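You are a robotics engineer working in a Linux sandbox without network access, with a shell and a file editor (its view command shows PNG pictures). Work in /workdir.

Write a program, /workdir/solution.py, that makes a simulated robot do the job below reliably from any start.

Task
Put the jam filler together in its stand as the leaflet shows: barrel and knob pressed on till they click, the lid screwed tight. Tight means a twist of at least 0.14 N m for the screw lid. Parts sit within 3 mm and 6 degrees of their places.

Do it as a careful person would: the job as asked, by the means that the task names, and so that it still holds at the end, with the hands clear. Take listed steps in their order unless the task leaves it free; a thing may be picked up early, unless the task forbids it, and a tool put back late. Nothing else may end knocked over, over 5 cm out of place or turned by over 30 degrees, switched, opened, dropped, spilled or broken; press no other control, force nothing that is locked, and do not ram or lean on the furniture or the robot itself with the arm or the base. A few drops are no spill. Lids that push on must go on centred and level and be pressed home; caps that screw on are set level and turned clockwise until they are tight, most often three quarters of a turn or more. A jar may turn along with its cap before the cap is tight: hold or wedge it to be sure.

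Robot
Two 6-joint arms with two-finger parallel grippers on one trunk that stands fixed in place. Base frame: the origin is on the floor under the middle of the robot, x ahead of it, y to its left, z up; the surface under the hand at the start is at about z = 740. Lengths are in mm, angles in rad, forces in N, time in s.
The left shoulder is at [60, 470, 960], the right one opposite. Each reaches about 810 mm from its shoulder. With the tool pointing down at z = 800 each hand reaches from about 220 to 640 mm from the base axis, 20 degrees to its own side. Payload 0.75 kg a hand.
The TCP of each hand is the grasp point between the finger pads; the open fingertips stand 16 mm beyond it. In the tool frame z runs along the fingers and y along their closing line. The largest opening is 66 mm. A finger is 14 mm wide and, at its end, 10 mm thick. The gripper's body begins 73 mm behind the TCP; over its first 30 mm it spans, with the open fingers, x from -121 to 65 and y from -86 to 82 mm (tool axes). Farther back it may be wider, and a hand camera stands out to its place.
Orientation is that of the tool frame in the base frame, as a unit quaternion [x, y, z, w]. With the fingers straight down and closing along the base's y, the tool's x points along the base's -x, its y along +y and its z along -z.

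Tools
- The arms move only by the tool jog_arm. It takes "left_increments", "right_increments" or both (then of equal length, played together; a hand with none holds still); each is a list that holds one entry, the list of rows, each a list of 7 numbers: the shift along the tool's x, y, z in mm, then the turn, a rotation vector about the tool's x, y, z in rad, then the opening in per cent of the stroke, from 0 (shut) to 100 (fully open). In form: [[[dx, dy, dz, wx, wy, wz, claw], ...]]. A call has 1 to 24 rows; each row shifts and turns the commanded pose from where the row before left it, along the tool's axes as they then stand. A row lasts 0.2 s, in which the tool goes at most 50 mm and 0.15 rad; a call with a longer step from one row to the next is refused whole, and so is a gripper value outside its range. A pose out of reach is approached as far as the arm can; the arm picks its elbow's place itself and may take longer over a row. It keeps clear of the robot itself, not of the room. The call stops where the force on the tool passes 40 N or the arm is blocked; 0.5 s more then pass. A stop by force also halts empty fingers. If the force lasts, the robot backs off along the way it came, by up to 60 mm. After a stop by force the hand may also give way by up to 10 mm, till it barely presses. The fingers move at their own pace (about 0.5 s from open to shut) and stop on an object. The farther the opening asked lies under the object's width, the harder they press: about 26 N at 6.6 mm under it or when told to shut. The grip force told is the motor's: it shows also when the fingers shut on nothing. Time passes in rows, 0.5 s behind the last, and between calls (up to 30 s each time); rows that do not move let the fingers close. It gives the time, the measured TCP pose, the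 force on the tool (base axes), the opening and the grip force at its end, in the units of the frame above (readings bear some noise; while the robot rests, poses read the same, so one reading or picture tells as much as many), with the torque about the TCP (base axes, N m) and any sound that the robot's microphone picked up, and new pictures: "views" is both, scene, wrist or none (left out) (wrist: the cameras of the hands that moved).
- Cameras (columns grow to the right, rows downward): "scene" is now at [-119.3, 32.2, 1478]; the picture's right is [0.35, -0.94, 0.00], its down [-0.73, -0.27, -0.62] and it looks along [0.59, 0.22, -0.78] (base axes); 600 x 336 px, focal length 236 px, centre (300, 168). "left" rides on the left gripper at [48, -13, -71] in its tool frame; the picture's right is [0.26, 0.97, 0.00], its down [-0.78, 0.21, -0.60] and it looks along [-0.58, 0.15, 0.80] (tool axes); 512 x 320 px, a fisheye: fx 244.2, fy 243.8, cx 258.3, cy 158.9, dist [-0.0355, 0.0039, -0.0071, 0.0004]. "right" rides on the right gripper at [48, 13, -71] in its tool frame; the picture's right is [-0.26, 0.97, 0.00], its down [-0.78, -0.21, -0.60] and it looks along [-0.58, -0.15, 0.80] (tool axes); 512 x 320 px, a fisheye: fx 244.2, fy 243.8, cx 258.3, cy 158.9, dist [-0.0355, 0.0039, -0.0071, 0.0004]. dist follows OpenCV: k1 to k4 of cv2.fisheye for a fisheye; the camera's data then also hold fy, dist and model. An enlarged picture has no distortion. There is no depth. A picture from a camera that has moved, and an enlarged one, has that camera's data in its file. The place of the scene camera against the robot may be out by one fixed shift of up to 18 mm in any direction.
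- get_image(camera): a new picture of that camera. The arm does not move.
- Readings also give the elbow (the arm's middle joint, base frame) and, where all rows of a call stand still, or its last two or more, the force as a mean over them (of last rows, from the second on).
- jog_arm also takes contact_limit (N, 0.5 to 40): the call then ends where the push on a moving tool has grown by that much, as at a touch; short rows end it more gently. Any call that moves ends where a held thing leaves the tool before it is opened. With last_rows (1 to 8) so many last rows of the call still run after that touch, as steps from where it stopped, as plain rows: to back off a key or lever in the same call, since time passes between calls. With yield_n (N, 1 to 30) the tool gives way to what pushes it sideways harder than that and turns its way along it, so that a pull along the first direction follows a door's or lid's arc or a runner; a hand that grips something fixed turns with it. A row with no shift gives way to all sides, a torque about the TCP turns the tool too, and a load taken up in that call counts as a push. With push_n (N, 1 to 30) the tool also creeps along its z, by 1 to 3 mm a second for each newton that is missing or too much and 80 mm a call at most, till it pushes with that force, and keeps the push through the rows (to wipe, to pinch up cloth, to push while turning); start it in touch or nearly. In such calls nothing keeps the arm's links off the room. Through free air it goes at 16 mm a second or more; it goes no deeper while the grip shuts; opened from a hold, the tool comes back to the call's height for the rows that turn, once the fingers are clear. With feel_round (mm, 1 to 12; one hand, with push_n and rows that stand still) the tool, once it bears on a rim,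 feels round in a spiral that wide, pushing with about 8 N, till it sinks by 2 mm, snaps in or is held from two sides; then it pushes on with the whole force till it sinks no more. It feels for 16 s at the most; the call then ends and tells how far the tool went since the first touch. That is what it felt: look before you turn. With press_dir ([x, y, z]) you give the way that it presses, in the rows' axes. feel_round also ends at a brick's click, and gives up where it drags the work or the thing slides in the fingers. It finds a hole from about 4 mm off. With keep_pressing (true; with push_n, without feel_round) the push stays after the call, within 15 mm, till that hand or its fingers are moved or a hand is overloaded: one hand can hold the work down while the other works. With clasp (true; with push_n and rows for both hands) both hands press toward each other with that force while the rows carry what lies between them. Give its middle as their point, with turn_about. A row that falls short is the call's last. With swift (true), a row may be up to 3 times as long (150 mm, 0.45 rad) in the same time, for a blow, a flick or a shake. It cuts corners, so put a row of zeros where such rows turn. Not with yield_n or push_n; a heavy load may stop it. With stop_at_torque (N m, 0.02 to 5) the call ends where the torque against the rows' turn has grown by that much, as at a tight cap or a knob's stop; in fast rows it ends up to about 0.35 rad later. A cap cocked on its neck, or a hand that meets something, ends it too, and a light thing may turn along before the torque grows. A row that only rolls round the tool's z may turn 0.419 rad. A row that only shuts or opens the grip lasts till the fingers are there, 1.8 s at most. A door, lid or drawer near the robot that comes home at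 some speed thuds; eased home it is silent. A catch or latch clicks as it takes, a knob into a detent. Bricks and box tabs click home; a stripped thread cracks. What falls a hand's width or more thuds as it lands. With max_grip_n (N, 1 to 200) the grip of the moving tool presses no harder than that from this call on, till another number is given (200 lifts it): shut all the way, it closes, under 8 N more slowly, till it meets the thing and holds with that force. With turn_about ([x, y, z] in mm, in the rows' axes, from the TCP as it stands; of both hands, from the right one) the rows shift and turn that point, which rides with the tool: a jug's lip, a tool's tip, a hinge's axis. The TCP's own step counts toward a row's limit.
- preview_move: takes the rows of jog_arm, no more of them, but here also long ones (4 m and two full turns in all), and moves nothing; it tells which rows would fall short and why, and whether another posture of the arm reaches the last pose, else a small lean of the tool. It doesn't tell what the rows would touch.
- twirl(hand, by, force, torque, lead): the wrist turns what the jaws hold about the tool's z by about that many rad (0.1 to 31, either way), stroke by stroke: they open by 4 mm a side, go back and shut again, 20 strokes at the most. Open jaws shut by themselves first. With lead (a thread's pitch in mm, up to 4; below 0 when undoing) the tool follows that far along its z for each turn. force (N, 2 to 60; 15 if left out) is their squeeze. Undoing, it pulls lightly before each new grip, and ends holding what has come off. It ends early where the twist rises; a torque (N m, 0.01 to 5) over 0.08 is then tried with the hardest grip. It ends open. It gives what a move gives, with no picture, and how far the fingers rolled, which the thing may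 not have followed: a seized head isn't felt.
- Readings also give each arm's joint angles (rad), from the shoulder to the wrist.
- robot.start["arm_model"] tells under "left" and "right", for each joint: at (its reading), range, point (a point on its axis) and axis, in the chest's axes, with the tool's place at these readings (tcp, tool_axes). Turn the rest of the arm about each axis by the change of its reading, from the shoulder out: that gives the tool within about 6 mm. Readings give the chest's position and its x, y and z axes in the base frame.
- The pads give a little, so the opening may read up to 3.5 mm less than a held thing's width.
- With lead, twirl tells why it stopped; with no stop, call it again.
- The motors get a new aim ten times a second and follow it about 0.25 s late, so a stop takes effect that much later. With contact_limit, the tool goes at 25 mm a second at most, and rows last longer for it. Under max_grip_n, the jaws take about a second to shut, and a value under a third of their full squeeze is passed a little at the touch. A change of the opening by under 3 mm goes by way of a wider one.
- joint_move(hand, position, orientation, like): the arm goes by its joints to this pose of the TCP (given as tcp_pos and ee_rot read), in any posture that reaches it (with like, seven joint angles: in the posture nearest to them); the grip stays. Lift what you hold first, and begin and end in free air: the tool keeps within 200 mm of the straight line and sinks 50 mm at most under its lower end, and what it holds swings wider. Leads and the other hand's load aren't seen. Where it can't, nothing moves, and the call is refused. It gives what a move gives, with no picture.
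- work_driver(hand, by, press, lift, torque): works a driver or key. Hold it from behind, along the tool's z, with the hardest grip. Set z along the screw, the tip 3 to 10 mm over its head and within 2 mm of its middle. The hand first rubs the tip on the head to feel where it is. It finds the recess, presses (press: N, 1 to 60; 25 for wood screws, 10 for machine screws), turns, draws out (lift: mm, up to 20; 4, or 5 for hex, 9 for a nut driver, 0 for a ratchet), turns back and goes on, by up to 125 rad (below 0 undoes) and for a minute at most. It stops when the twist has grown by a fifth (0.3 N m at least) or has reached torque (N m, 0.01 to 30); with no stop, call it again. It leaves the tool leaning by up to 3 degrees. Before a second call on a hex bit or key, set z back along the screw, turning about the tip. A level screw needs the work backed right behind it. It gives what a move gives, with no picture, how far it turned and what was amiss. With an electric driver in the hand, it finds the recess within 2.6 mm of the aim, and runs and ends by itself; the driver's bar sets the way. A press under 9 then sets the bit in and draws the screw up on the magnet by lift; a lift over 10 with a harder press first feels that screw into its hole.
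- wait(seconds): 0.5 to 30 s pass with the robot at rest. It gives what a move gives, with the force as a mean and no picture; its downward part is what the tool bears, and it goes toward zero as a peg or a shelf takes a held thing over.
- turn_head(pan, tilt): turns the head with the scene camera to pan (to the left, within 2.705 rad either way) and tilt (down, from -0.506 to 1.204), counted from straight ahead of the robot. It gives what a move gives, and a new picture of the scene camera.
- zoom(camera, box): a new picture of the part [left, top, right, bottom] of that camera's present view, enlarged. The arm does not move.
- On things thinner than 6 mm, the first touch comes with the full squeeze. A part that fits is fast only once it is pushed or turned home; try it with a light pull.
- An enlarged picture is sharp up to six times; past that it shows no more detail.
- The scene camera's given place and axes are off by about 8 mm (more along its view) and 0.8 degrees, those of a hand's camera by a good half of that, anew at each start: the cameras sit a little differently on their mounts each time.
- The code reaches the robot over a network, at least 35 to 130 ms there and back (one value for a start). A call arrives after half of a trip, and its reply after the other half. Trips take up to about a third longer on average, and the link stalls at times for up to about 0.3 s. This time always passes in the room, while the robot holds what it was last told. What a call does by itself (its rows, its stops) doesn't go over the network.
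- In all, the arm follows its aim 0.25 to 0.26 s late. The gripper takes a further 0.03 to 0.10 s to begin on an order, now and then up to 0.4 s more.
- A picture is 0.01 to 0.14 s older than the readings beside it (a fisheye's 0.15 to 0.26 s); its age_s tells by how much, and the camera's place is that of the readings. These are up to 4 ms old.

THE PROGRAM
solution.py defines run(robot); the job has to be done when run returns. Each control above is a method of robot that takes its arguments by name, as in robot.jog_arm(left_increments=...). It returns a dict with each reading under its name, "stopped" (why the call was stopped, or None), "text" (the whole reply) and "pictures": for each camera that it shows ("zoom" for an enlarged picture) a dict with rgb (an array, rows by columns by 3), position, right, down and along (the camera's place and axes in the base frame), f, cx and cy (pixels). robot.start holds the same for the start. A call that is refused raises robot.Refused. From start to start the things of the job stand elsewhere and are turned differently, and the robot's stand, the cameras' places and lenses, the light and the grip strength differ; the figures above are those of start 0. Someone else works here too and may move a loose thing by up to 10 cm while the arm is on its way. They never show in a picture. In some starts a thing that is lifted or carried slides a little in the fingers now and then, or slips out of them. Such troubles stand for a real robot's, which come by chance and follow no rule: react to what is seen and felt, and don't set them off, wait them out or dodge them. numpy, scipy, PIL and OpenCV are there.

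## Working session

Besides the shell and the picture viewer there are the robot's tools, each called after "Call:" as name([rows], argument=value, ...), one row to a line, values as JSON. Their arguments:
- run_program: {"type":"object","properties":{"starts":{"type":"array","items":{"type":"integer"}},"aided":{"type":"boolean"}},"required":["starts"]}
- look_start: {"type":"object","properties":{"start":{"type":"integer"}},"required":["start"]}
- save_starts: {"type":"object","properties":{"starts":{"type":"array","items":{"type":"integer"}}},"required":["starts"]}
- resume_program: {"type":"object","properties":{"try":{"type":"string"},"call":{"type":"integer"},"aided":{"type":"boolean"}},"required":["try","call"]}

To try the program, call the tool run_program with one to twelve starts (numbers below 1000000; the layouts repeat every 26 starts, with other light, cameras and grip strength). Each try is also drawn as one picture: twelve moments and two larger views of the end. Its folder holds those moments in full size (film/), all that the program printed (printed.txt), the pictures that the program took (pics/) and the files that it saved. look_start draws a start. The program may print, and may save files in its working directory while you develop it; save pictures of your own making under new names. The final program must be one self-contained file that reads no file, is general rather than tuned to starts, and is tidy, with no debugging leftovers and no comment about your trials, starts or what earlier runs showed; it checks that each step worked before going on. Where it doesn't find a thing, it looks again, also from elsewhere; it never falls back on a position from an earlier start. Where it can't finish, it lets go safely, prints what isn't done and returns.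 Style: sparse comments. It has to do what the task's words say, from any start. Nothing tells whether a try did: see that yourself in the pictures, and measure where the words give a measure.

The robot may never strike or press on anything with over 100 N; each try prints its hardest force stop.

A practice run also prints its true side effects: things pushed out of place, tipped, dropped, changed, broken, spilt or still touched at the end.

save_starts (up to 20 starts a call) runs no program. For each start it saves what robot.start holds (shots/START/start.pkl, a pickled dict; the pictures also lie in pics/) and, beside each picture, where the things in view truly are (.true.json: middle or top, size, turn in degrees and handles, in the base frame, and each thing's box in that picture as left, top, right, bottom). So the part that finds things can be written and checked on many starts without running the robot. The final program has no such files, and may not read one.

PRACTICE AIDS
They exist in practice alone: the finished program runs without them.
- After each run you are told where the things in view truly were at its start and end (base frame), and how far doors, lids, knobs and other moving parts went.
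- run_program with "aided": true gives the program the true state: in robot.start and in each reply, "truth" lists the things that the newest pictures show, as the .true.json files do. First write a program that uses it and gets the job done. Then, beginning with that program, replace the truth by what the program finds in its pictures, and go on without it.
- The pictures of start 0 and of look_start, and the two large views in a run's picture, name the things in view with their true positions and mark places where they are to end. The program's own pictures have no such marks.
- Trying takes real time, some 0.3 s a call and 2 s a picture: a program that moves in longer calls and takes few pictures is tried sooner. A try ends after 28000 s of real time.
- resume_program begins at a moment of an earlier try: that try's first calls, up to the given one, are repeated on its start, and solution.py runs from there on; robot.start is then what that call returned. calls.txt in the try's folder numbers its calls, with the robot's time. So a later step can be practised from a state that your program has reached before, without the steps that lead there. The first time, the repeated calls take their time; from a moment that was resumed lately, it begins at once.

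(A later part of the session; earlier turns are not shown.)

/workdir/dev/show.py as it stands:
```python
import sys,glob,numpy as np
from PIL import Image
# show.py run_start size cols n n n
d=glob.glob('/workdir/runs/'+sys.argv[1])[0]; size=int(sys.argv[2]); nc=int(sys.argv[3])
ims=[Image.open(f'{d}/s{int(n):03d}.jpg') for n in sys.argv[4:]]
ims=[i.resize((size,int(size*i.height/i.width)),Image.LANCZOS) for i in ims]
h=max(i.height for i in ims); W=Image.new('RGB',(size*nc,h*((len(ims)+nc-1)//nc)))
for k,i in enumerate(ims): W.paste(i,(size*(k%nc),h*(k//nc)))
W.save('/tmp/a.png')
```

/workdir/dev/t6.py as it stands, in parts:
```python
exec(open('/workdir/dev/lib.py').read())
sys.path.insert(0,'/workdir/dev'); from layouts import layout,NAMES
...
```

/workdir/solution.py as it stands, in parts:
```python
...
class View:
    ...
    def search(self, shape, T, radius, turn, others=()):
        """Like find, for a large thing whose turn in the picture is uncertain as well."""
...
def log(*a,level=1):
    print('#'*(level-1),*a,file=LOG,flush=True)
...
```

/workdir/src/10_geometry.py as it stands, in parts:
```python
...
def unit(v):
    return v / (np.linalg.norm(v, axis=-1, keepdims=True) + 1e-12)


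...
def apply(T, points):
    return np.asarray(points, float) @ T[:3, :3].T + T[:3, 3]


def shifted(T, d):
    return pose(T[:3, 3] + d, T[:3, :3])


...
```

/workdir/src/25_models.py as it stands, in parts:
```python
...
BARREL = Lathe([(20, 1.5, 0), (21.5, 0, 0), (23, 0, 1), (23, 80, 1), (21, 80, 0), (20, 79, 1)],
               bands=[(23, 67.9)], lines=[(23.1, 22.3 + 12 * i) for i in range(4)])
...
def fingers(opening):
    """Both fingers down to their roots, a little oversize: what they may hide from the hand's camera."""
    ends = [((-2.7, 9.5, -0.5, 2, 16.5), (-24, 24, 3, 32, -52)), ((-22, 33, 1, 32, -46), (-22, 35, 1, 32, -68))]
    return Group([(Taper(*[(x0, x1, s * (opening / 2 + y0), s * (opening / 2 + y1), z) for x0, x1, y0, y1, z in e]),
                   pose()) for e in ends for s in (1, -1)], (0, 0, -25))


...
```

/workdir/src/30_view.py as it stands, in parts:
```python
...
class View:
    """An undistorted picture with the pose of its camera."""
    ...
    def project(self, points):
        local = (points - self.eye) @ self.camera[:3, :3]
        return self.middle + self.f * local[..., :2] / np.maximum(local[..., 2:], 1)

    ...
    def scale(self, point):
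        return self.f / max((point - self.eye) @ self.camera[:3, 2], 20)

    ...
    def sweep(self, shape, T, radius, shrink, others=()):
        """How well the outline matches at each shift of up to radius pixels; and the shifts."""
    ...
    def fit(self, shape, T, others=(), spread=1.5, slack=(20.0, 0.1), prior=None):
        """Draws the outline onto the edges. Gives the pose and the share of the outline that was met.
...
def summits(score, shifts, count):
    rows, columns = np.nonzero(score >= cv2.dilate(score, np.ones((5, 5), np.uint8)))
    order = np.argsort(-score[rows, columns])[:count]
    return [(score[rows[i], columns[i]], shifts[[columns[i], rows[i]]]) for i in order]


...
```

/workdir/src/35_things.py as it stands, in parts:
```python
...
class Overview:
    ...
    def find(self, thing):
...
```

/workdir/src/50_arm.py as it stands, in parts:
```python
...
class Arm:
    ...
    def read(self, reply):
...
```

Call:
run_program(starts=[10,23,6,19])

```text
start 10: the program ran to its end; ended at 572 s after 485 calls; force stops 0; side effects: none; picture: runs/023_start10/film.png
truly, at the start (base frame, mm): filler stand middle [495.0, -201.0, 782.0], turned 97.0 degrees; long nozzle middle [312.0, 196.0, 781.0], turned -64.0 degrees; piston middle [496.0, -22.0, 796.0], turned 100.0 degrees; stop collar middle [474.0, 347.0, 746.0], turned -50.0 degrees; barrel middle [310.0, 90.0, 780.0], turned 156.0 degrees; screw lid middle [473.0, 182.0, 760.0], turned -107.0 degrees; knob middle [569.0, 187.0, 751.0], turned 129.0 degrees; drying board middle [440.0, 150.0, 777.0], turned -90.0 degrees; filler leaflet middle [741.0, 31.0, 873.0], turned -84.0 degrees
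truly, at the end (base frame, mm): filler stand middle [495.0, -201.0, 782.0], turned 97.0 degrees; long nozzle middle [508.0, -200.0, 804.0], turned 167.0 degrees; piston middle [509.0, -200.0, 901.0], turned 62.0 degrees; stop collar middle [508.0, -200.0, 931.0], turned -105.0 degrees; barrel middle [508.0, -200.0, 875.0], turned 99.0 degrees; screw lid middle [508.0, -200.0, 914.0], turned 60.0 degrees; knob middle [509.0, -200.0, 959.0], turned 136.0 degrees

start 23: the program ran to its end; ended at 724 s after 585 calls; force stops 0; side effects: none; picture: runs/023_start23/film.png
truly, at the start (base frame, mm): filler stand middle [375.0, -180.0, 782.0], turned -81.0 degrees; long nozzle middle [554.0, -24.0, 781.0], turned 4.0 degrees; piston middle [597.0, 175.0, 796.0], turned -141.0 degrees; stop collar middle [293.0, 330.0, 746.0], turned -174.0 degrees; barrel middle [465.0, 119.0, 789.0], turned -155.0 degrees; screw lid middle [389.0, 312.0, 760.0], turned 126.0 degrees; knob middle [476.0, 197.0, 760.0], turned -3.0 degrees; drying board middle [440.0, 200.0, 777.0], turned -90.0 degrees; filler leaflet middle [768.0, 87.0, 873.0], turned -91.0 degrees
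truly, at the end (base frame, mm): filler stand middle [375.0, -180.0, 782.0], turned -81.0 degrees; long nozzle middle [363.0, -183.0, 804.0], turned 66.0 degrees; piston middle [363.0, -183.0, 901.0], turned 152.0 degrees; stop collar middle [362.0, -184.0, 931.0], turned 1.0 degrees; barrel middle [363.0, -183.0, 875.0], turned 105.0 degrees; screw lid middle [363.0, -183.0, 914.0], turned 37.0 degrees; knob middle [363.0, -183.0, 959.0], turned -134.0 degrees

start 6: the program ran to its end; ended at 683 s after 593 calls; force stops 0; side effects: none; picture: runs/023_start6/film.png
truly, at the start (base frame, mm): filler stand middle [418.0, -115.0, 782.0], turned -152.0 degrees; long nozzle middle [310.0, 131.0, 781.0], turned 8.0 degrees; piston middle [519.0, 110.0, 805.0], turned -105.0 degrees; stop collar middle [445.0, 150.0, 755.0], turned 65.0 degrees; barrel middle [471.0, 239.0, 789.0], turned -142.0 degrees; screw lid middle [449.0, 343.0, 757.0], turned 68.0 degrees; knob middle [335.0, 42.0, 751.0], turned -37.0 degrees; drying board middle [440.0, 200.0, 777.0], turned -90.0 degrees
truly, at the end (base frame, mm): filler stand middle [418.0, -115.0, 782.0], turned -152.0 degrees; long nozzle middle [412.0, -105.0, 804.0], turned 4.0 degrees; piston middle [412.0, -106.0, 901.0], turned -170.0 degrees; stop collar middle [412.0, -106.0, 931.0], turned 26.0 degrees; barrel middle [412.0, -105.0, 875.0], turned -129.0 degrees; screw lid middle [412.0, -105.0, 914.0], turned 83.0 degrees; knob middle [412.0, -106.0, 959.0], turned -51.0 degrees

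start 19: the program ran to its end; ended at 643 s after 554 calls; force stops 0; side effects: none; picture: runs/023_start19/film.png
truly, at the start (base frame, mm): filler stand middle [412.0, -145.0, 782.0], turned 26.0 degrees; long nozzle middle [568.0, 229.0, 781.0], turned -77.0 degrees; piston middle [423.0, 387.0, 796.0], turned 94.0 degrees; stop collar middle [489.0, 121.0, 755.0], turned 162.0 degrees; barrel middle [307.0, 1.0, 780.0], turned -25.0 degrees; screw lid middle [344.0, 376.0, 751.0], turned -77.0 degrees; knob middle [549.0, -16.0, 751.0], turned 4.0 degrees; drying board middle [457.0, 180.0, 777.0], turned -89.0 degrees
truly, at the end (base frame, mm): filler stand middle [412.0, -145.0, 782.0], turned 26.0 degrees; long nozzle middle [418.0, -156.0, 804.0], turned -98.0 degrees; piston middle [417.0, -156.0, 902.0], turned 1.0 degrees; stop collar middle [417.0, -155.0, 931.0], turned 99.0 degrees; barrel middle [418.0, -156.0, 875.0], turned -67.0 degrees; screw lid middle [418.0, -156.0, 914.0], turned 69.0 degrees; knob middle [417.0, -156.0, 959.0], turned 46.0 degrees
```

```bash
cd /workdir && grep -v '^#' runs/023_start10/log.txt | cut -c1-150 | grep -v checkpoint | tail -n +22
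```

```text
 calibrate left 0.71 [-1.9 -2.8  4. ] [-0.5 -0.6 -0. ]
 adjust [ 0.4  0.1  0.  -2.8 -1.1 -4.1  0.5 -0.1  0.1 -1.3 -0.9  2.7] [4.  0.2 4.5] [-0.1 -0.2  0.2] cost 5.2
 gauge left 0.86 [ 4.3 -1.6  0.4]
 calibrate left 0.76 [-3.  -1.5 -2.2] [ 0.2  0.7 -0.3]
 adjust [ 0.3  0.1  0.1 -2.8 -1.1 -4.1  0.8 -0.2  0.1 -1.7 -1.   3.5] [ 5.  -0.6  3.4] [-0.2 -0.3  0.2] cost 6.0
 plan nozzle: right grip 0 lean 40 cost 3.3+3.7+0.0 None
 sight nozzle 0.70 [ 5.1 -2.3  1.3] tilt 0.4 hover 1.3
 sight nozzle 0.74 [-0.2 -0.8  0.1] tilt 0.3 hover 1.4
 gripped 50.2 force 32.9
 load 0.76 [ 0.9 -1.4  0.8] [ 0.6 -0.1 -0.1]
 assembly 0.72 [ 0.3 -2.5 -0.5] tilt 0.2
 load 0.72 [ 0.3  0.4 -0.1] [0.2 0.  0.5]
 assembly 0.78 [-0.7  0.9  0.3] tilt 0.1
 miss [-0.6 -0.7  0.3]
   lowered to 0.2 [ 0.6 -0.1] [1.1 3.6 8. ]
   press 0 0.1 [-0.1  0.1] [-2.6 -2.1  0.6] 2.03 0.03 
 assembly 0.73 [ 0.5  1.2 -0.4] tilt 0.3
 inspect nozzle 0.69 [ 0.2 -0.3  0.1] tilt 0.3
 plan barrel: right grip 0 lean 20 cost 0.2+0.2+0.0 None
 sight barrel 0.74 [ 4.7 -0.5  0.4] tilt 0.5 hover 0.6
 sight barrel 0.77 [ 0.2 -0.6  0.1] tilt 0.4 hover 0.7
 gripped 44.9 force 32.9
 load 0.78 [ 0.7 -0.3 -0.4] [ 0.2 -0.3  0.2]
 assembly 0.77 [-0.4 -0.6  0.6] tilt 0.4
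 load 0.77 [0.2 0.4 0.4] [-0.   0.   0.3]
 assembly 0.71 [ 0.3  0.1 -0.8] tilt 0.2
 miss [-0.2  0.6  0.5]
   lowered to 5.5 [0.6 0.4] [-1.1 -0.3  8. ]
   press 5 5.0 [0.6 0.2] [1.7 2.5 9.1] 0.07 -0.01 
   press 9 3.8 [0.1 0.2] [ 2.2  1.5 12.4] 0.08 0.00 
 HEARD snap
   press 12 -0.1 [-0.4 -0.3] [ 5.4  3.8 14.5] 0.08 0.03 snap
   press 0 0.2 [-0.8  0.3] [4.6 2.5 1.4] 0.09 0.02 
 assembly 0.68 [ 0.3  0.  -0.2] tilt 0.4
 inspect barrel 0.76 [-0.1  0.7  0.4] tilt 0.3
 plan piston: right grip 0 lean 20 cost 0.3+1.7+0.0 None
 sight piston 0.81 [ 3.1 -2.  -0.6] tilt 0.4 hover -0.4
 sight piston 0.80 [-0.3 -0.2  0.2] tilt 0.4 hover -0.2
 gripped 8.6 force 33.0
 load 0.79 [-0.3 -0.1  1.7] [ 0.2 -1.8  0. ]
 assembly 0.69 [-1.  -0.3  0.1] tilt 0.5
   parts 0.71 [-0.1 -0.  -0. ] tilt 0.1
 load 0.78 [-0.2  0.4 -0.1] [0.1 0.2 0.1]
 assembly 0.66 [0.6 0.1 0.1] tilt 0.3
   parts 0.64 [-0.2 -0.   0.8] tilt 0.2
 miss [-0.4 -0.2 -0.5]
   lowered to -2.2 [1.  0.5] [-1.2 -0.7  6.3]
   press 0 0.1 [-0.2 -0.3] [ 0.1  1.5 -1.7] 0.07 0.01 
 assembly 0.72 [0.5 0.4 0.1] tilt 0.1
   parts 0.69 [-0.  0.  0.] tilt 0.1
 inspect piston 0.75 [-0.7  0.4  0.1] tilt 0.2
 plan lid: left grip 0 lean 0 cost 0.2+0.0+5.2 (array([302.,  60., 740.]), array([0., 0., 1.]))
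 sight lid 0.92 [-1.2 -0.4  0.1] tilt 0.2 hover 0.2
 sight lid 0.87 [-0.1 -0.2  0.2] tilt 0.1 hover 0.4
 gripped 52.9 force 32.9
 load 0.68 [-2.1 -0.7 -0.6] [-0.  -0.5  0.2]
   lowered to 0.4 [ 0.5 -1.5] [ 1.2 -0.9 14.2]
   press 0 0.1 [-0.3  1.6] [ 1.5 -2.3 -2. ] -0.04 -0.02 
 plan lid: right grip 0 lean 20 cost 0.2+2.0+0.0 None
 sight lid 0.85 [ 4.8 -1.5  0.8] tilt 0.6 hover 0.5
 sight lid 0.75 [-0.2 -0.2  0.4] tilt 0.8 hover 0.9
 gripped 52.5 force 33.1
 load 0.71 [ 3.4  0.2 -0.5] [-0.6  3.3  0.1]
 assembly 0.68 [0.7 0.1 0. ] tilt 0.2
   parts 0.63 [-0.1 -0.   0.2] tilt 0.4
 load 0.71 [-0.  -0.2  0.1] [ 0.   0.2 -0.1]
 assembly 0.64 [-0.4 -0.4 -0.5] tilt 0.1
   parts 0.64 [-0.   0.1  0. ] tilt 0.1
 miss [ 0.3 -0.6 -0.3]
   lowered to 6.4 [0.6 0.6] [-0.3 -0.8 11.8]
   press 0 0.2 [ 0.  -0.2] [ 0.3  0.2 -1.3] 0.10 0.05 
 assembly 0.63 [ 1.1  0.1 -0. ] tilt 0.3
   parts 0.69 [ 0.2 -0.  -0.4] tilt 0.4
 inspect lid 0.71 [0.1 0.5 6.8] tilt 0.5
 stroke right pitch 0 span 27
 sight lid 0.77 [ 0.1  0.4 -0.6] tilt 0.4 hover 156.2
 sight lid 0.74 [-1.3 -0.3 -0. ] tilt 0.2 hover 156.3
   lowered to 1.0 [0.3 0.6] [0.8 0.9 7.8]
   press 10 1.2 [ 0.7 -1. ] [ 0.3 -1.2 13.8] -2.63 0.04 
   press 10 0.9 [ 0.3 -1.3] [-0.2 -2.7 12.5] -2.03 0.01 
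   press 10 0.3 [ 0.4 -1.2] [-1.4 -3.1 13. ] -1.44 0.01 
   press 10 -0.2 [ 0.5 -1.1] [-0.3 -2.6 17.5] -0.83 0.05 
   press 10 -0.2 [ 0.3 -1. ] [ 2.2 -0.5 21.1] -0.24 0.02 
   press 10 -0.4 [ 0.2 -0.8] [ 1.4 -1.1 16.9] 0.36 0.05 
   press 10 -0.7 [ 0.1 -0.8] [ 2.3 -0.2 16. ] 0.97 0.03 
   press 10 -1.2 [ 0.2 -0.8] [-1.2 -2.6 15.6] 1.57 0.07 
   press 10 -1.5 [ 0.3 -0.8] [ 2.   1.6 19.9] 2.17 0.06 
   press 10 -1.7 [ 0.2 -0.9] [ 3.3  0.5 16.8] 2.77 0.03 
   press 0 -1.5 [ 0.2 -0.6] [-6.2 -3.9 -1.3] 2.77 0.02 
 sight lid 0.75 [-0.6 -0.8 -2.5] tilt 0.3 hover 153.7
   lowered to 1.2 [-0.6  0.2] [ 3.8  2.3 11.7]
   press 10 1.1 [-0.5 -0.1] [ 7.9  4.2 18.3] -2.63 0.01 
   press 10 0.9 [-0.7  0.1] [-1.3  0.4 10.8] -2.04 0.04 
   press 10 0.6 [-0.7  0.4] [ 2.4  3.2 10.9] -1.44 0.05 
   press 10 0.2 [-0.4  0.1] [ 2.   2.8 11.6] -0.84 0.03 
   press 10 -0.5 [0.8 0.1] [ 7.7  4.7 20. ] -0.24 0.06 
   press 10 -0.5 [ 0.8 -0.6] [ 8.1  4.2 17.2] 0.37 0.05 
   press 10 -0.9 [ 0.8 -1.2] [ 8.6  1.6 18.3] 0.96 0.05 
   press 10 -1.2 [ 0.4 -1.7] [ 4.1 -0.2 18.2] 1.56 0.05 
   press 10 -1.4 [-0.2 -2.1] [ 3.   0.6 18.3] 2.17 0.04 
   press 10 -1.6 [-1.  -1.7] [-3.6 -3.6 12.7] 2.77 0.02 
   press 0 -1.4 [-0.9 -0.9] [-6.2 -4.5 -2.1] 2.77 -0.05 
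 sight lid 0.77 [-1.3  0.2 -2.8] tilt 0.3 hover 150.9
   lowered to 1.2 [1.1 0.1] [ 4.8  1.7 11. ]
   press 10 1.2 [1.1 0.1] [ 7.2  3.9 21.1] -2.63 0.05 
   press 10 1.0 [ 0.8 -0.1] [ 5.9  2.  17.9] -2.04 0.05 
   press 10 0.6 [ 0.2 -0.7] [ 9.3  3.1 19.4] -1.44 0.04 
   press 10 0.4 [ 0.5 -1.4] [ 3.9  1.8 15.1] -0.85 0.24 
   press 20 0.1 [ 0.7 -1.4] [13.   4.  31.2] -0.75 0.30 
   press 20 0.1 [ 0.7 -1.4] [ 6.1  2.1 26.5] -0.66 0.36 
   press 20 0.1 [ 0.7 -1.6] [ 3.4  1.4 24.4] -0.55 0.32 
   press 0 0.3 [ 0.6 -1.4] [-1.4 -2.3  4.7] -0.54 0.11 
 tight after 131 twist 0.29 idle 0.04
 assembly 0.66 [-1.8 -1.6 -0. ] tilt 0.7
   parts 0.67 [ 0.2  0.1 -0.1] tilt 0.5
 inspect lid 0.69 [0.2 0.3 0.3] tilt 0.2
 plan collar: left grip 0 lean 0 cost 0.0+0.1+5.0 (array([314.,  24., 740.]), array([0., 0., 1.]))
 sight collar 0.92 [-3.  -3.1  0.6] tilt 0.6 hover 0.6
 sight collar 0.87 [ 0.1  0.2 -0.3] tilt 0.3 hover 0.3
 gripped 26.2 force 33.1
 load 0.85 [-1.6 -0.6  0.3] [ 0.3 -0.3 -0.1]
   lowered to 0.4 [ 0.6 -0.7] [-1.3  2.4  9.2]
   press 0 0.5 [ 0.6 -0.3] [-1.9  4.  -0.7] -0.07 -0.01 
 plan collar: right grip 0 lean 10 cost 0.2+1.9+0.0 None
 sight collar 0.88 [ 5.4 -1.3  0.1] tilt 0.6 hover -0.0
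 sight collar 0.85 [-0.1 -0.   0.3] tilt 0.5 hover 0.3
 gripped 26.2 force 32.7
 load 0.73 [-0.4 -0.2 -0.1] [-0.1 -0.8  0.1]
 assembly 0.63 [ 0.2  0.1 -0.3] tilt 0.8
   parts 0.60 [ 0.  -0.  -0.2] tilt 0.8
 load 0.77 [-0.   0.3  0.1] [-0.4  0.1  0.1]
 assembly 0.65 [-0.6  0.3  0.3] tilt 0.6
   parts 0.67 [-0.1  0.   0.1] tilt 0.5
 miss [-0.3 -0.4 -1.3]
   lowered to -0.3 [ 0.1 -0.1] [0.9 0.3 5.8]
   press 0 0.1 [0.2 0.2] [-6.1 -2.4 -0.1] 0.08 -0.02 
 assembly 0.69 [ 0.  -0.1 -0.4] tilt 0.7
   parts 0.65 [ 0.1 -0.  -0.3] tilt 0.5
 inspect collar 0.77 [ 0.4 -0.5 -0.6] tilt 0.3
 plan knob: left grip 0 lean 10 cost 1.6+0.0+3.3 (array([314.,  24., 740.]), array([0., 0., 1.]))
 sight knob 0.93 [-2.3  0.3 -0.9] tilt 1.0 hover -1.0
 sight knob 0.91 [0.2 0.1 0.2] tilt 0.8 hover -0.8
 gripped 36.6 force 33.1
 load 0.88 [ 0.4 -0.8 -0.9] [ 0.7  0.2 -0.1]
   lowered to -0.3 [ 0.3 -0.6] [-0.4 -1.7 11.4]
   press 0 0.1 [ 0.1 -0.1] [-1.2  2.9  2.4] -0.32 -0.01 
 plan knob: right grip 0 lean 20 cost 0.1+0.2+0.0 None
 sight knob 0.88 [ 4.8 -1.  -1.6] tilt 1.5 hover -1.9
 sight knob 0.79 [-0.4 -0.9  0.8] tilt 1.9 hover -1.1
 gripped 36.4 force 33.0
 load 0.81 [-0.8 -0.4 -0.4] [-0.  -1.9  0.1]
 assembly 0.65 [0.4 0.7 0.4] tilt 0.6
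   parts 0.67 [-0.3  0.1  0.4] tilt 0.3
 load 0.76 [0.5 0.4 0.4] [-0.8  0.2  0.3]
 assembly 0.64 [-0.2 -0.9 -1. ] tilt 0.4
   parts 0.64 [-0.1 -0.   0.1] tilt 0.3
 miss [ 1.1 -0.1  0.7]
 HEARD snap
   lowered to -0.7 [1.2 1.2] [0.7 1.7 9.1]
   press 0 0.2 [0.3 0.2] [-1.8 -1.5  0.5] 0.09 -0.03 
 assembly 0.63 [ 1.   0.5 -0.1] tilt 0.5
   parts 0.66 [-0.2  0.   0.4] tilt 0.4
 inspect knob 0.75 [ 0.  -1.7 -2.4] tilt 1.4
 DONE
```

View /workdir/runs/023_start10/film.png

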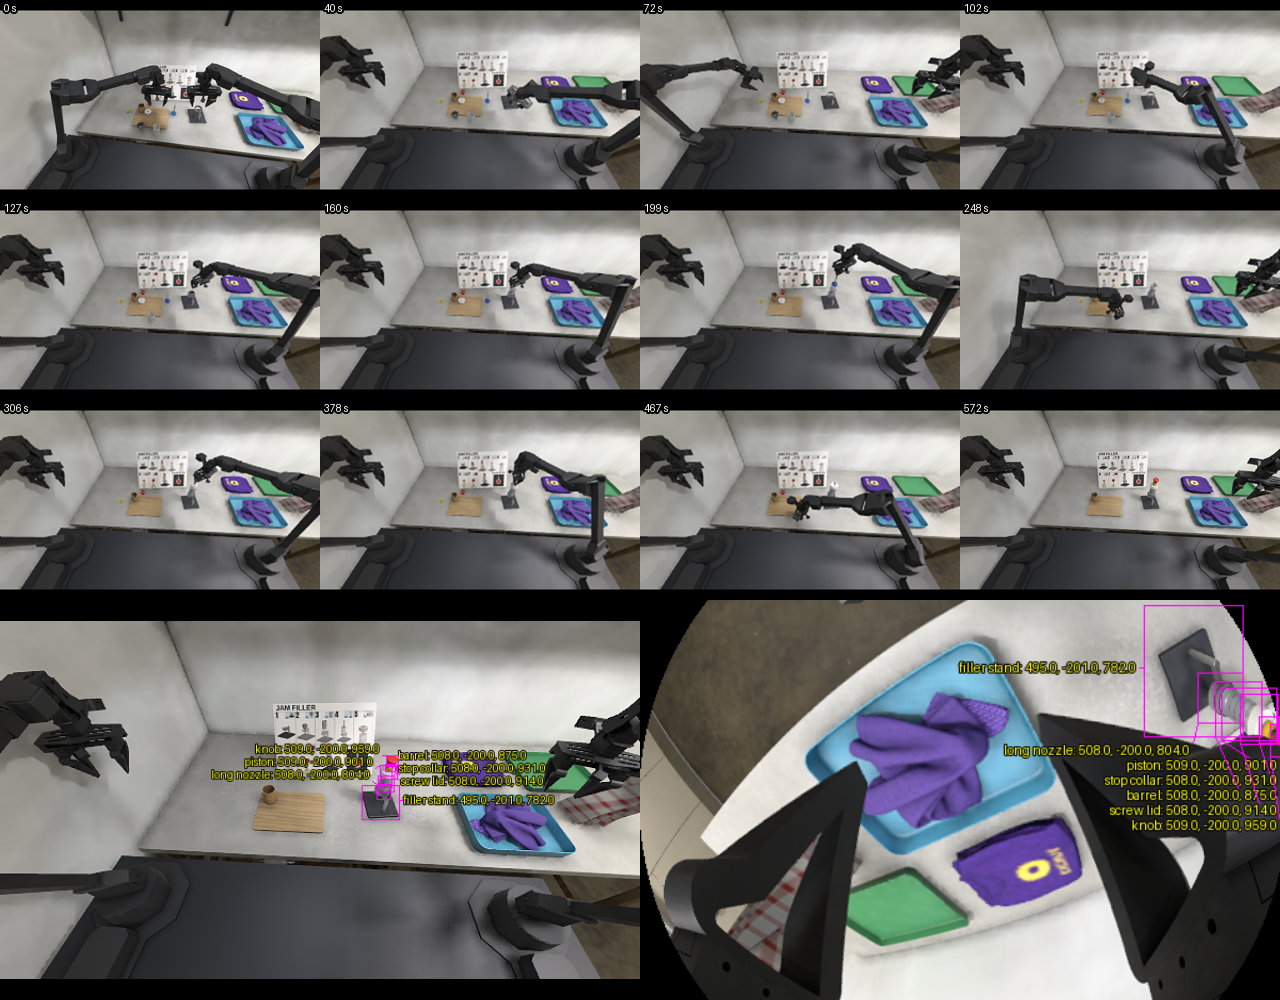

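```bash
cd /workdir && cp solution.py dev/sol_023.py && cat > dev/summ.py <<'EOF'
import sys,glob,re
for d in sorted(glob.glob('/workdir/runs/'+sys.argv[1]+'_start*'),key=lambda s:int(s.split('start')[1])):
    try: L=[l.strip() for l in open(d+'/log.txt') if not l.startswith('#')]
    except FileNotFoundError: print(d,'no log'); continue
    out=[]; low={}
    for i,l in enumerate(L):
        w=l.split()
        if not w: continue
        if w[0] in('sight','load','assembly','inspect','calibrate','survey'):
            m=re.search(r' (\d\.\d\d) ',l+' '); k=w[0]
            if m: low[k]=min(low.get(k,(9,''))  ,(float(m.group(1)),w[1][:3] if not w[1][0].isdigit() else ''))
        if w[0]=='plan': out.append(f"| {w[1][:3]}:{w[2][0].upper()}{w[6]}"+('' if l.endswith('None') else '>'))
        if w[0]=='HEARD':
            nxt=L[i+1].split(); out.append(f"{w[1]}@{nxt[1] if nxt[0]=='press' else nxt[0][:3]}")
        if w[0]=='inspect':
            v=[float(x) for x in re.search(r'\[(.*?)\]',l).group(1).split()]; out.append(f"i{v[2]:.1f}")
        if w[0]=='tight' and w[1]=='after': out.append(f"T{w[2]}/{w[4]}")
        if w[0]=='tight' and w[1]=='route': out.append(f"route{float(w[2]):.0f}")
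        if w[0]=='stroke': out.append(f"st{w[1][0]}{w[3]}/{w[5]}")
        if w[0] in('TROUBLE','REPLAN','SEEK','NOTE'): out.append('**'+l[:70]+'**')
        if w[0]=='Traceback': out.append('CRASH '+L[-2][:100])
        if w[0]=='DONE': out.append('DONE')
    g=[l for l in L if l.startswith('gripped')]
    print(d.split('/')[-1],'F'+(g[0].split()[-1] if g else ''),' '.join(f'{k[:3]}{v[0]}{v[1]}' for k,v in low.items()),'\n   ',' '.join(out))
EOF
python3 dev/summ.py 023; for s in 23 6 19; do grep -v '^#' runs/023_start$s/log.txt | grep -B9 'tight after' | cut -c1-100; grep -v '^#' runs/023_start$s/log.txt | tail -12 | cut -c1-100; done
```

```text
023_start6 F33.4 sur0.42sta cal0.65lef sig0.38bar loa0.69 ass0.43 ins0.68lid 
    | noz:R30 i-0.0 | bar:L10> | bar:R10 **TROUBLE the barrel is not where it was** | bar:R10 snap@12 i0.2 | pis:L10> | pis:R10 i0.4 | lid:L0> route-8 | lid:R30 i5.4 str0/27 T131/0.26 i0.5 | col:L10> | col:R10 route-4 route-8 i-0.3 | kno:R20 snap@low i-0.7 DONE
023_start10 F32.9 sur0.69bar cal0.67rig sig0.7noz loa0.68 ass0.63 ins0.69lid 
    | noz:R40 i0.1 | bar:R20 snap@12 i0.4 | pis:R20 i0.1 | lid:L0> | lid:R20 i6.8 str0/27 T131/0.29 i0.3 | col:L0> | col:R10 i-0.6 | kno:L10> | kno:R20 snap@low i-2.4 DONE
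023_start19 F25.9 sur0.69noz cal0.74rig sig0.66lid loa0.72 ass0.6 ins0.63lid 
    | noz:L40 i-0.3 | bar:R10 snap@12 i0.5 | pis:L0> | pis:R10 i0.7 | lid:L10> | lid:R20 i7.0 str0/27 T131/0.26 i0.6 | col:L10> route-1 | col:R10 i-2.3 | kno:L40> | kno:R20 snap@low i-2.5 DONE
023_start23 F22.1 sur0.56sta cal0.69lef sig0.66pis loa0.67 ass0.5 ins0.66pis 
    | noz:R30 i-0.2 | bar:L10> | bar:R10 **TROUBLE the right arm was stopped (stopped (right hand): the held thin** | bar:R10 route-13 snap@15 i0.7 | pis:L20> | pis:R10 i0.7 | lid:L0> | lid:R20 i5.8 str0/27 T131/0.27 i0.7 | col:L10> | col:R20 i-0.8 | kno:L10> | kno:R20 snap@low i-1.3 DONE
   lowered to 1.2 [0.4 0.1] [-0.9  0.3 10.9]
   press 10 1.5 [ 0.8 -0.1] [ 3.4  3.4 15.9] -2.69 -0.09 
   press 10 1.3 [ 0.6 -0.4] [ 6.   3.3 18.3] -2.10 0.02 
   press 10 1.1 [ 0.3 -0.6] [ 6.   3.2 16.7] -1.49 -0.01 
   press 10 0.8 [-0.1 -0.9] [ 1.9  1.9 18.3] -0.90 0.19 
   press 20 0.6 [-0.2 -0.9] [ 7.   5.2 29.7] -0.81 0.20 
   press 20 0.6 [-0.  -0.9] [ 6.7  5.2 29.2] -0.72 0.37 
   press 20 0.6 [ 0.1 -0.8] [ 5.6  5.6 28.5] -0.61 0.32 
   press 0 0.9 [-0.1 -0.5] [ 0.1 -0.1  3.9] -0.59 0.10 
 tight after 131 twist 0.27 idle 0.03
 assembly 0.50 [-0.1 -0.2  0.2] tilt 0.5
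   parts 0.48 [ 0.2  0.1 -0.3] tilt 0.3
 miss [0.4 0.1 1.4]
 HEARD snap
   lowered to 1.1 [ 0.9 -0.2] [ 0.2 -0.2  7.7]
 checkpoint knob_lowered 579
   press 0 0.2 [ 0.2 -0.1] [ 0.   0.8 -1.9] 0.07 0.00 
 checkpoint knob 582
 assembly 0.64 [-0.6 -0.2  0.4] tilt 0.3
   parts 0.63 [ 0.2  0.1 -0.7] tilt 0.4
 inspect knob 0.88 [-0.5  0.4 -1.3] tilt 0.6
 DONE
   lowered to 0.7 [-0.   0.2] [ 2.8  2.7 15. ]
   press 10 0.8 [ 0.6 -1.2] [ 5.   3.  17.1] -2.69 -0.02 
   press 10 0.7 [-0.7 -1.4] [ 7.1  3.9 16.9] -2.09 0.06 
   press 10 0.2 [-0.3 -1.4] [ 7.3  4.7 18.2] -1.49 0.05 
   press 10 0.0 [-0.2 -1.4] [ 1.8 -0.1 14.4] -0.90 0.22 
   press 20 0.0 [ 0.1 -1.7] [ 9.1  5.1 28.4] -0.81 0.25 
   press 20 -0.1 [ 0.2 -1.7] [ 4.4  2.3 25.8] -0.71 0.26 
   press 20 -0.1 [ 0.2 -1.8] [ 5.7  2.9 26.9] -0.62 0.39 
   press 0 -0.1 [ 0.  -1.5] [-2.5 -3.8 -0.7] -0.59 0.08 
 tight after 131 twist 0.26 idle 0.04
 assembly 0.66 [-0.1  1.   0.2] tilt 0.4
   parts 0.65 [ 0.   0.  -0.1] tilt 0.5
 miss [ 0.4  0.2 -0. ]
 HEARD snap
   lowered to -0.9 [1.1 0.3] [2.1 2.9 8.4]
 checkpoint knob_lowered 587
   press 0 0.1 [ 0.1 -0. ] [-0.5  0.3 -0.4] -0.09 -0.02 
 checkpoint knob 590
 assembly 0.68 [ 0.1  0.1 -0.8] tilt 0.3
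   parts 0.72 [ 0.1  0.1 -0.3] tilt 0.2
 inspect knob 0.89 [ 0.  -0.1 -0.7] tilt 0.8
 DONE
   lowered to -0.2 [0. 0.] [0.4 0.7 5.2]
   press 10 -0.1 [ 0.3 -0.1] [ 2.1  1.9 15.7] -2.75 0.03 
   press 10 -0.4 [ 0.3 -0.6] [ 3.   1.1 14.8] -2.16 0.01 
   press 10 -0.6 [ 0.1 -0.9] [ 1.6 -1.8 16.6] -1.55 0.02 
   press 10 -1.0 [-0.8 -0.4] [ 1.3 -0.4 17.1] -0.97 0.25 
   press 20 -1.1 [-0.7 -0.7] [ 2.4  2.7 29.8] -0.87 0.28 
   press 20 -1.1 [-0.6 -0.8] [ 1.2  2.5 28.5] -0.78 0.29 
   press 20 -1.0 [-0.4 -1.1] [-0.1  0.4 29.1] -0.67 0.33 
   press 0 -0.8 [0.2 0. ] [-4.9 -4.7  1.9] -0.65 0.02 
 tight after 131 twist 0.26 idle 0.04
 assembly 0.63 [ 0.1  0.1 -0.6] tilt 0.3
   parts 0.59 [0.  0.  0.3] tilt 0.7
 miss [ 0.1 -0.4  0.2]
 HEARD snap
   lowered to -1.4 [0.9 0.1] [ 1.2  0.7 10.3]
 checkpoint knob_lowered 548
   press 0 -0.0 [-0.3 -0.2] [ 3.8  3.6 -0.7] -0.03 0.01 
 checkpoint knob 551
 assembly 0.63 [-0.5  0.3 -0.3] tilt 0.2
   parts 0.64 [-0.2 -0.1  0.6] tilt 0.1
 inspect knob 0.92 [ 0.7  0.3 -2.5] tilt 1.0
 DONE
```

```bash
cd /workdir && for s in 6 23; do grep -n -B22 -A16 TROUBLE runs/023_start$s/log.txt | grep -v 'settle\|  lower ' | cut -c1-170; echo ======; done
```

```text
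87-#    [s22]
88-#   band 7.8359375 77.65918
90- gripped 44.6 force 32.8
91- load 0.84 [ 1.  -0.9 -1.2] [-0.1  0.3 -0.7]
92-#    [s23]
99-   lowered to 2.4 [-0.3 -0.5] [-2.8  5.5  6.3]
100-   press 0 0.2 [ 1.2 -0.9] [ 0.5 -0.3 -1. ] -0.06 -0.05 
101- checkpoint barrel 116
102- plan barrel: right grip 0 lean 10 cost 0.0+0.1+0.0 None
103- sight barrel 0.50 [ -7.3  -4.2 -22.2] tilt 0.1 hover -22.0
104-#    [s24]
105-#   band 93.75 74.75
107- sight barrel 0.38 [ 0.2 -0.2  0.9] tilt 0.6 hover -21.3
108-#    [s25]
109: TROUBLE the barrel is not where it was
110- checkpoint trouble 124
111- survey board 0.58 [433.5 204.7 757.8]
112- survey stand 0.42 [ 413.3 -104.7  742.1]
113- survey knob 0.91 (array([333.3,  46.5, 751.5]), 0)
114- survey collar 0.83 (array([449.2, 157.4, 755.1]), 1)
115- survey piston 0.87 (array([525.5, 115.6, 805.8]), 1)
116- survey lid 0.88 (array([456.2, 356.6, 757. ]), 13)
117-#   band 95.96875 89.15625
118-   on the stand? 0.16
119- survey barrel 0.77 (array([302.3, -27.1, 780.4]), 1)
120-#    [s26]
121- plan barrel: right grip 0 lean 10 cost 0.0+0.1+0.0 None
122- sight barrel 0.75 [ 5.9 -2.5 -0.8] tilt 0.1 hover -0.4
123-#    [s27]
124-#   band 78.13672 108.09766
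======
114-   lowered to 1.1 [ 0.5 -1.6] [-1.5  0.6 10.9]
115-   press 0 -0.0 [0.  0.1] [-0.7  1.4 -1.3] 0.09 -0.02 
116- checkpoint barrel 130
117- plan barrel: right grip 0 lean 10 cost 0.1+0.1+0.0 None
118- sight barrel 0.75 [ 0.4  0.6 -2. ] tilt 0.4 hover -1.9
119-#    [s26]
120-#   band 76.75781 100.5
122- sight barrel 0.77 [-0.7  0.3 -0.3] tilt 0.5 hover -2.2
123-#    [s27]
124-#   band 71.09375 89.73633
128- gripped 44.7 force 21.9
129: TROUBLE the right arm was stopped (stopped (right hand): the held thing left the tool; the commanded pose is now the measured one)
130- checkpoint trouble 144
131- survey board 0.76 [446.6 198.6 735.5]
132- survey stand 0.56 [ 362.8 -182.   742.5]
133- survey knob 0.87 (array([477.9, 194.5, 760.6]), 1)
134- survey collar 0.77 (array([296.8, 327. , 746.1]), 0)
135- survey piston 0.78 (array([597.5, 172.7, 796.7]), 1)
136- survey lid 0.83 (array([392.2, 308.7, 760.2]), 0)
137-#   band 82.26953 99.0
138-   on the stand? 0.16
139- survey barrel 0.66 (array([ 397.2, -131.9,  792.6]), 1)
140-#    [s28]
141- plan barrel: right grip 0 lean 10 cost 0.5+0.1+0.0 None
142- sight barrel 0.70 [-3.4 -0.3  0.1] tilt 0.5 hover 0.1
143-#    [s29]
144-#   band 70.15039 81.25
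======
```

```bash
cd /workdir && python3 dev/show.py 023_start6 400 4 23 24 25 27 && cp /tmp/a.png /tmp/b.png && python3 dev/show.py 023_start23 400 4 25 26 27 29 && python3 -c "
from PIL import Image
a=Image.open('/tmp/b.png');b=Image.open('/tmp/a.png');W=Image.new('RGB',(a.width,a.height+b.height));W.paste(a,(0,0));W.paste(b,(0,a.height));W.save('/tmp/a.png')"; sed -n 78,100p runs/023_start6/log.txt | cut -c1-150; sed -n 100,116p runs/023_start23/log.txt | cut -c1-150
```

```text
#    [s19]
 inspect nozzle 0.71 [ 0.6 -0.2 -0. ] tilt 0.4
#    [s20]
 plan barrel: left grip 0 lean 10 cost 0.1+0.0+3.3 (array([314., -24., 740.]), array([0., 0., 1.]))
 sight barrel 0.73 [-3.1 -1.5 -0.3] tilt 0.1 hover -0.1
#    [s21]
#   band 7.5625 84.40625
#   settle [-1.1 -0.4 -0.6] [-0.1  0.3  0.3]
 sight barrel 0.81 [ 0.3 -0.5  0.1] tilt 0.1 hover -0.0
#    [s22]
#   band 7.8359375 77.65918
#   settle [ 0.3 -0.3  0.5] [ 0.1 -0.2 -0.2]
 gripped 44.6 force 32.8
 load 0.84 [ 1.  -0.9 -1.2] [-0.1  0.3 -0.7]
#    [s23]
#   lower 9.2 9.8 [-0.4 -0.5] [ 0.6 -1.5  2. ] 
#   lower 7.2 7.1 [0.2 0.2] [ 1.1 -1.3  1.2] 
#   lower 5.2 4.1 [0.3 0.6] [ 0.1 -1.3  1.6] 
#   lower 3.2 2.2 [-0.7  0.3] [-1.1  2.4  2.8] 
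#   lower 1.2 2.2 [-0.6  0.2] [-4.1  5.9  2.7] 
#   lower -0.8 2.4 [-0.3 -0.5] [-2.8  5.5  6.3] 
   lowered to 2.4 [-0.3 -0.5] [-2.8  5.5  6.3]
   press 0 0.2 [ 1.2 -0.9] [ 0.5 -0.3 -1. ] -0.06 -0.05 
#   band 69.52344 79.74219
#   settle [-1.1  1.  -2.5] [0.4 0.4 0.2]
#   settle [-0.5  1.  -1.4] [ 0.4  0.1 -0.1]
#   settle [ 0.2  0.4 -1.1] [ 0.2 -0.1 -0.1]
 gripped 45.0 force 21.6
 load 0.76 [-1.1  0.9  0.6] [-0.6  0.  -0.7]
#    [s25]
#   lower 9.6 8.2 [-0.4  0.8] [-0.9  0.8  0.7] 
#   lower 7.6 6.4 [-0.4  0.2] [-3.2  4.6 -0.8] 
#   lower 5.6 6.3 [ 0.  -0.2] [ 1.3 -1.7  0. ] 
#   lower 3.6 3.4 [-0.7 -0.2] [-1.9  2.   0.4] 
#   lower 1.6 2.4 [-0.4  0.3] [0.1 0.5 1.8] 
#   lower -0.4 1.1 [ 0.2 -1.1] [ 0.3 -1.2  6.4] 
#   lower -2.4 1.1 [ 0.5 -1.6] [-1.5  0.6 10.9] 
   lowered to 1.1 [ 0.5 -1.6] [-1.5  0.6 10.9]
   press 0 -0.0 [0.  0.1] [-0.7  1.4 -1.3] 0.09 -0.02 
 checkpoint barrel 130
```

View /tmp/a.png

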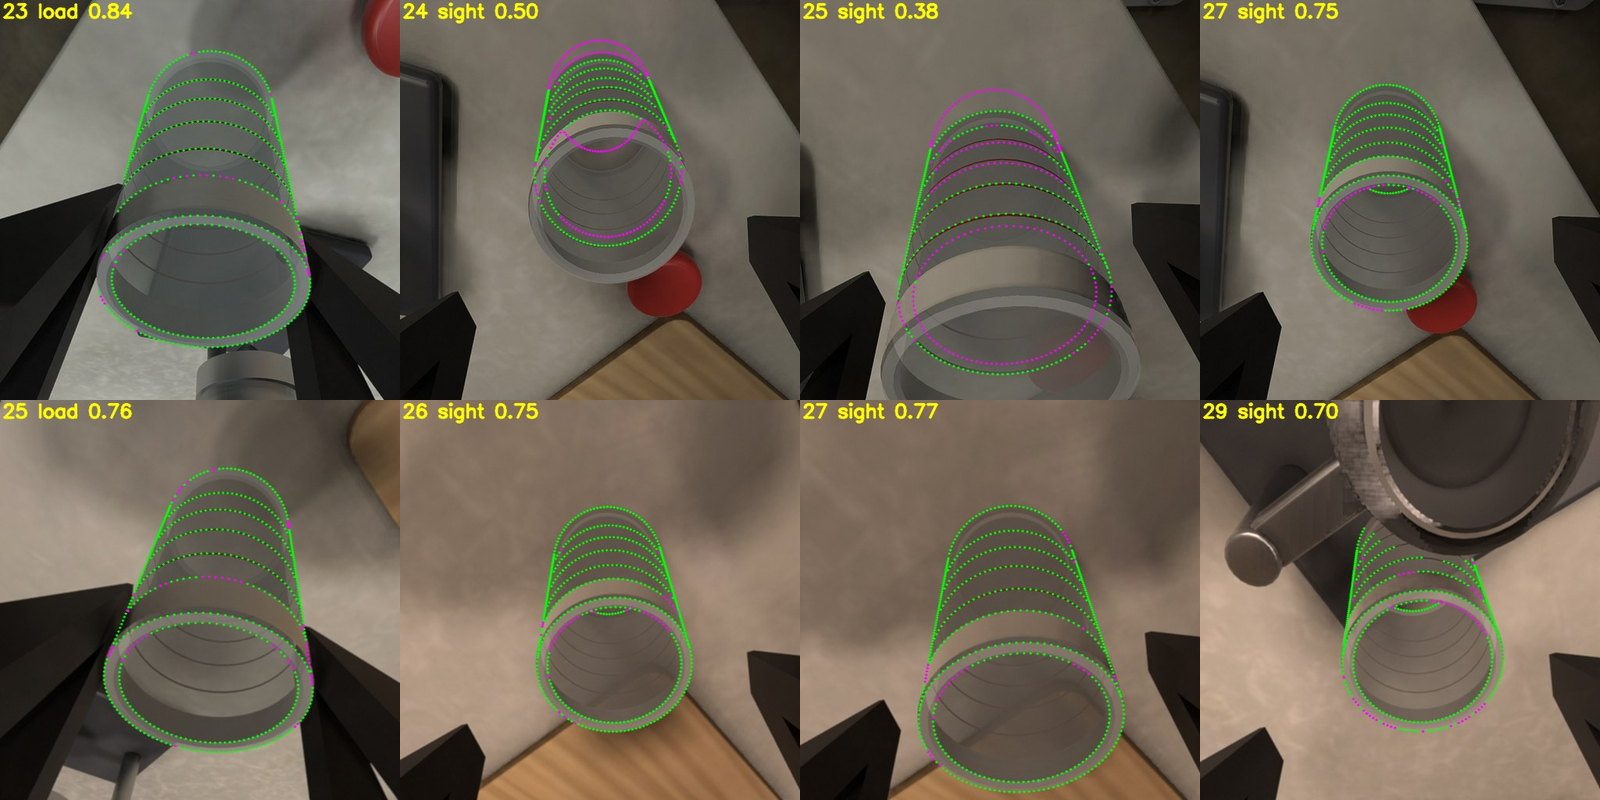

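```bash
cd /workdir && cat > dev/t8.py <<'EOF'
exec(open('/workdir/dev/lib.py').read())
p,cam,(T0,hand,op),txt=pickle.load(open('runs/023_start6/s024.pkl','rb'))
v=View(p,cam); others=[(fingers(op),hand)]
print('fit direct',[(round(v.fit(BARREL,shifted(T0,np.array(d,float)),others,slack=(25,0.15))[1],2)) for d in ((0,0,0),(-6,-5.6,0))])
centre=apply(T0,BARREL.centre); scale=v.scale(centre); print(scale)
for shrink in (2,3,4,6):
  for depth in (-12.5,0,12.5):
    at=shifted(T0,unit(centre-v.eye)*depth)
    sc,sh=v.sweep(BARREL,at,25*scale,shrink,others)
    print(shrink,depth,[(round(float(a),2),b.tolist()) for a,b in summits(sc,sh,4)])
T,q=v.find(BARREL,T0,25,others,depths=(-12.5,0,12.5),tries=8,slack=(25,0.15)); print(q,(T-T0)[:3,3], v.project(apply(T,BARREL.centre))-v.project(centre))
EOF
python3 dev/t8.py
```

```text
fit direct [np.float64(0.2), np.float64(0.82)]
3.5664293736766948
2 -12.5 [(0.37, [12, -42]), (0.37, [10, -16]), (0.36, [2, -40]), (0.35, [10, -28])]
2 0 [(0.48, [10, -26]), (0.46, [6, -40]), (0.39, [8, -52]), (0.33, [10, -10])]
2 12.5 [(0.44, [4, -62]), (0.43, [8, -30]), (0.42, [8, -46]), (0.38, [8, -14])]
3 -12.5 [(0.36, [12, -42]), (0.36, [9, -15]), (0.31, [15, 0]), (0.26, [18, -63])]
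3 0 [(0.44, [6, -39]), (0.44, [9, -24]), (0.32, [12, -9]), (0.23, [12, 6])]
3 12.5 [(0.41, [3, -60]), (0.4, [9, -30]), (0.39, [3, -45]), (0.37, [9, -15])]
4 -12.5 [(0.43, [12, -40]), (0.4, [8, -24]), (0.35, [16, 0]), (0.29, [20, 16])]
4 0 [(0.5, [8, -40]), (0.5, [12, -28]), (0.27, [12, 8]), (0.18, [32, 28])]
4 12.5 [(0.45, [4, -60]), (0.45, [12, -48]), (0.44, [8, -32]), (0.43, [8, -16])]
6 -12.5 [(0.4, [12, -42]), (0.24, [12, 36]), (0.04, [-72, 84]), (0.0, [-84, -42])]
6 0 [(0.47, [6, -42]), (0.46, [6, -24]), (0.02, [-72, 84]), (-0.06, [-84, -24])]
6 12.5 [(0.44, [12, -48]), (0.07, [-12, 66]), (0.07, [-18, 84]), (0.02, [84, 30])]
0.6398639294398923 [-7.39 -3.74  0.7 ] [  7.37 -28.54]
```

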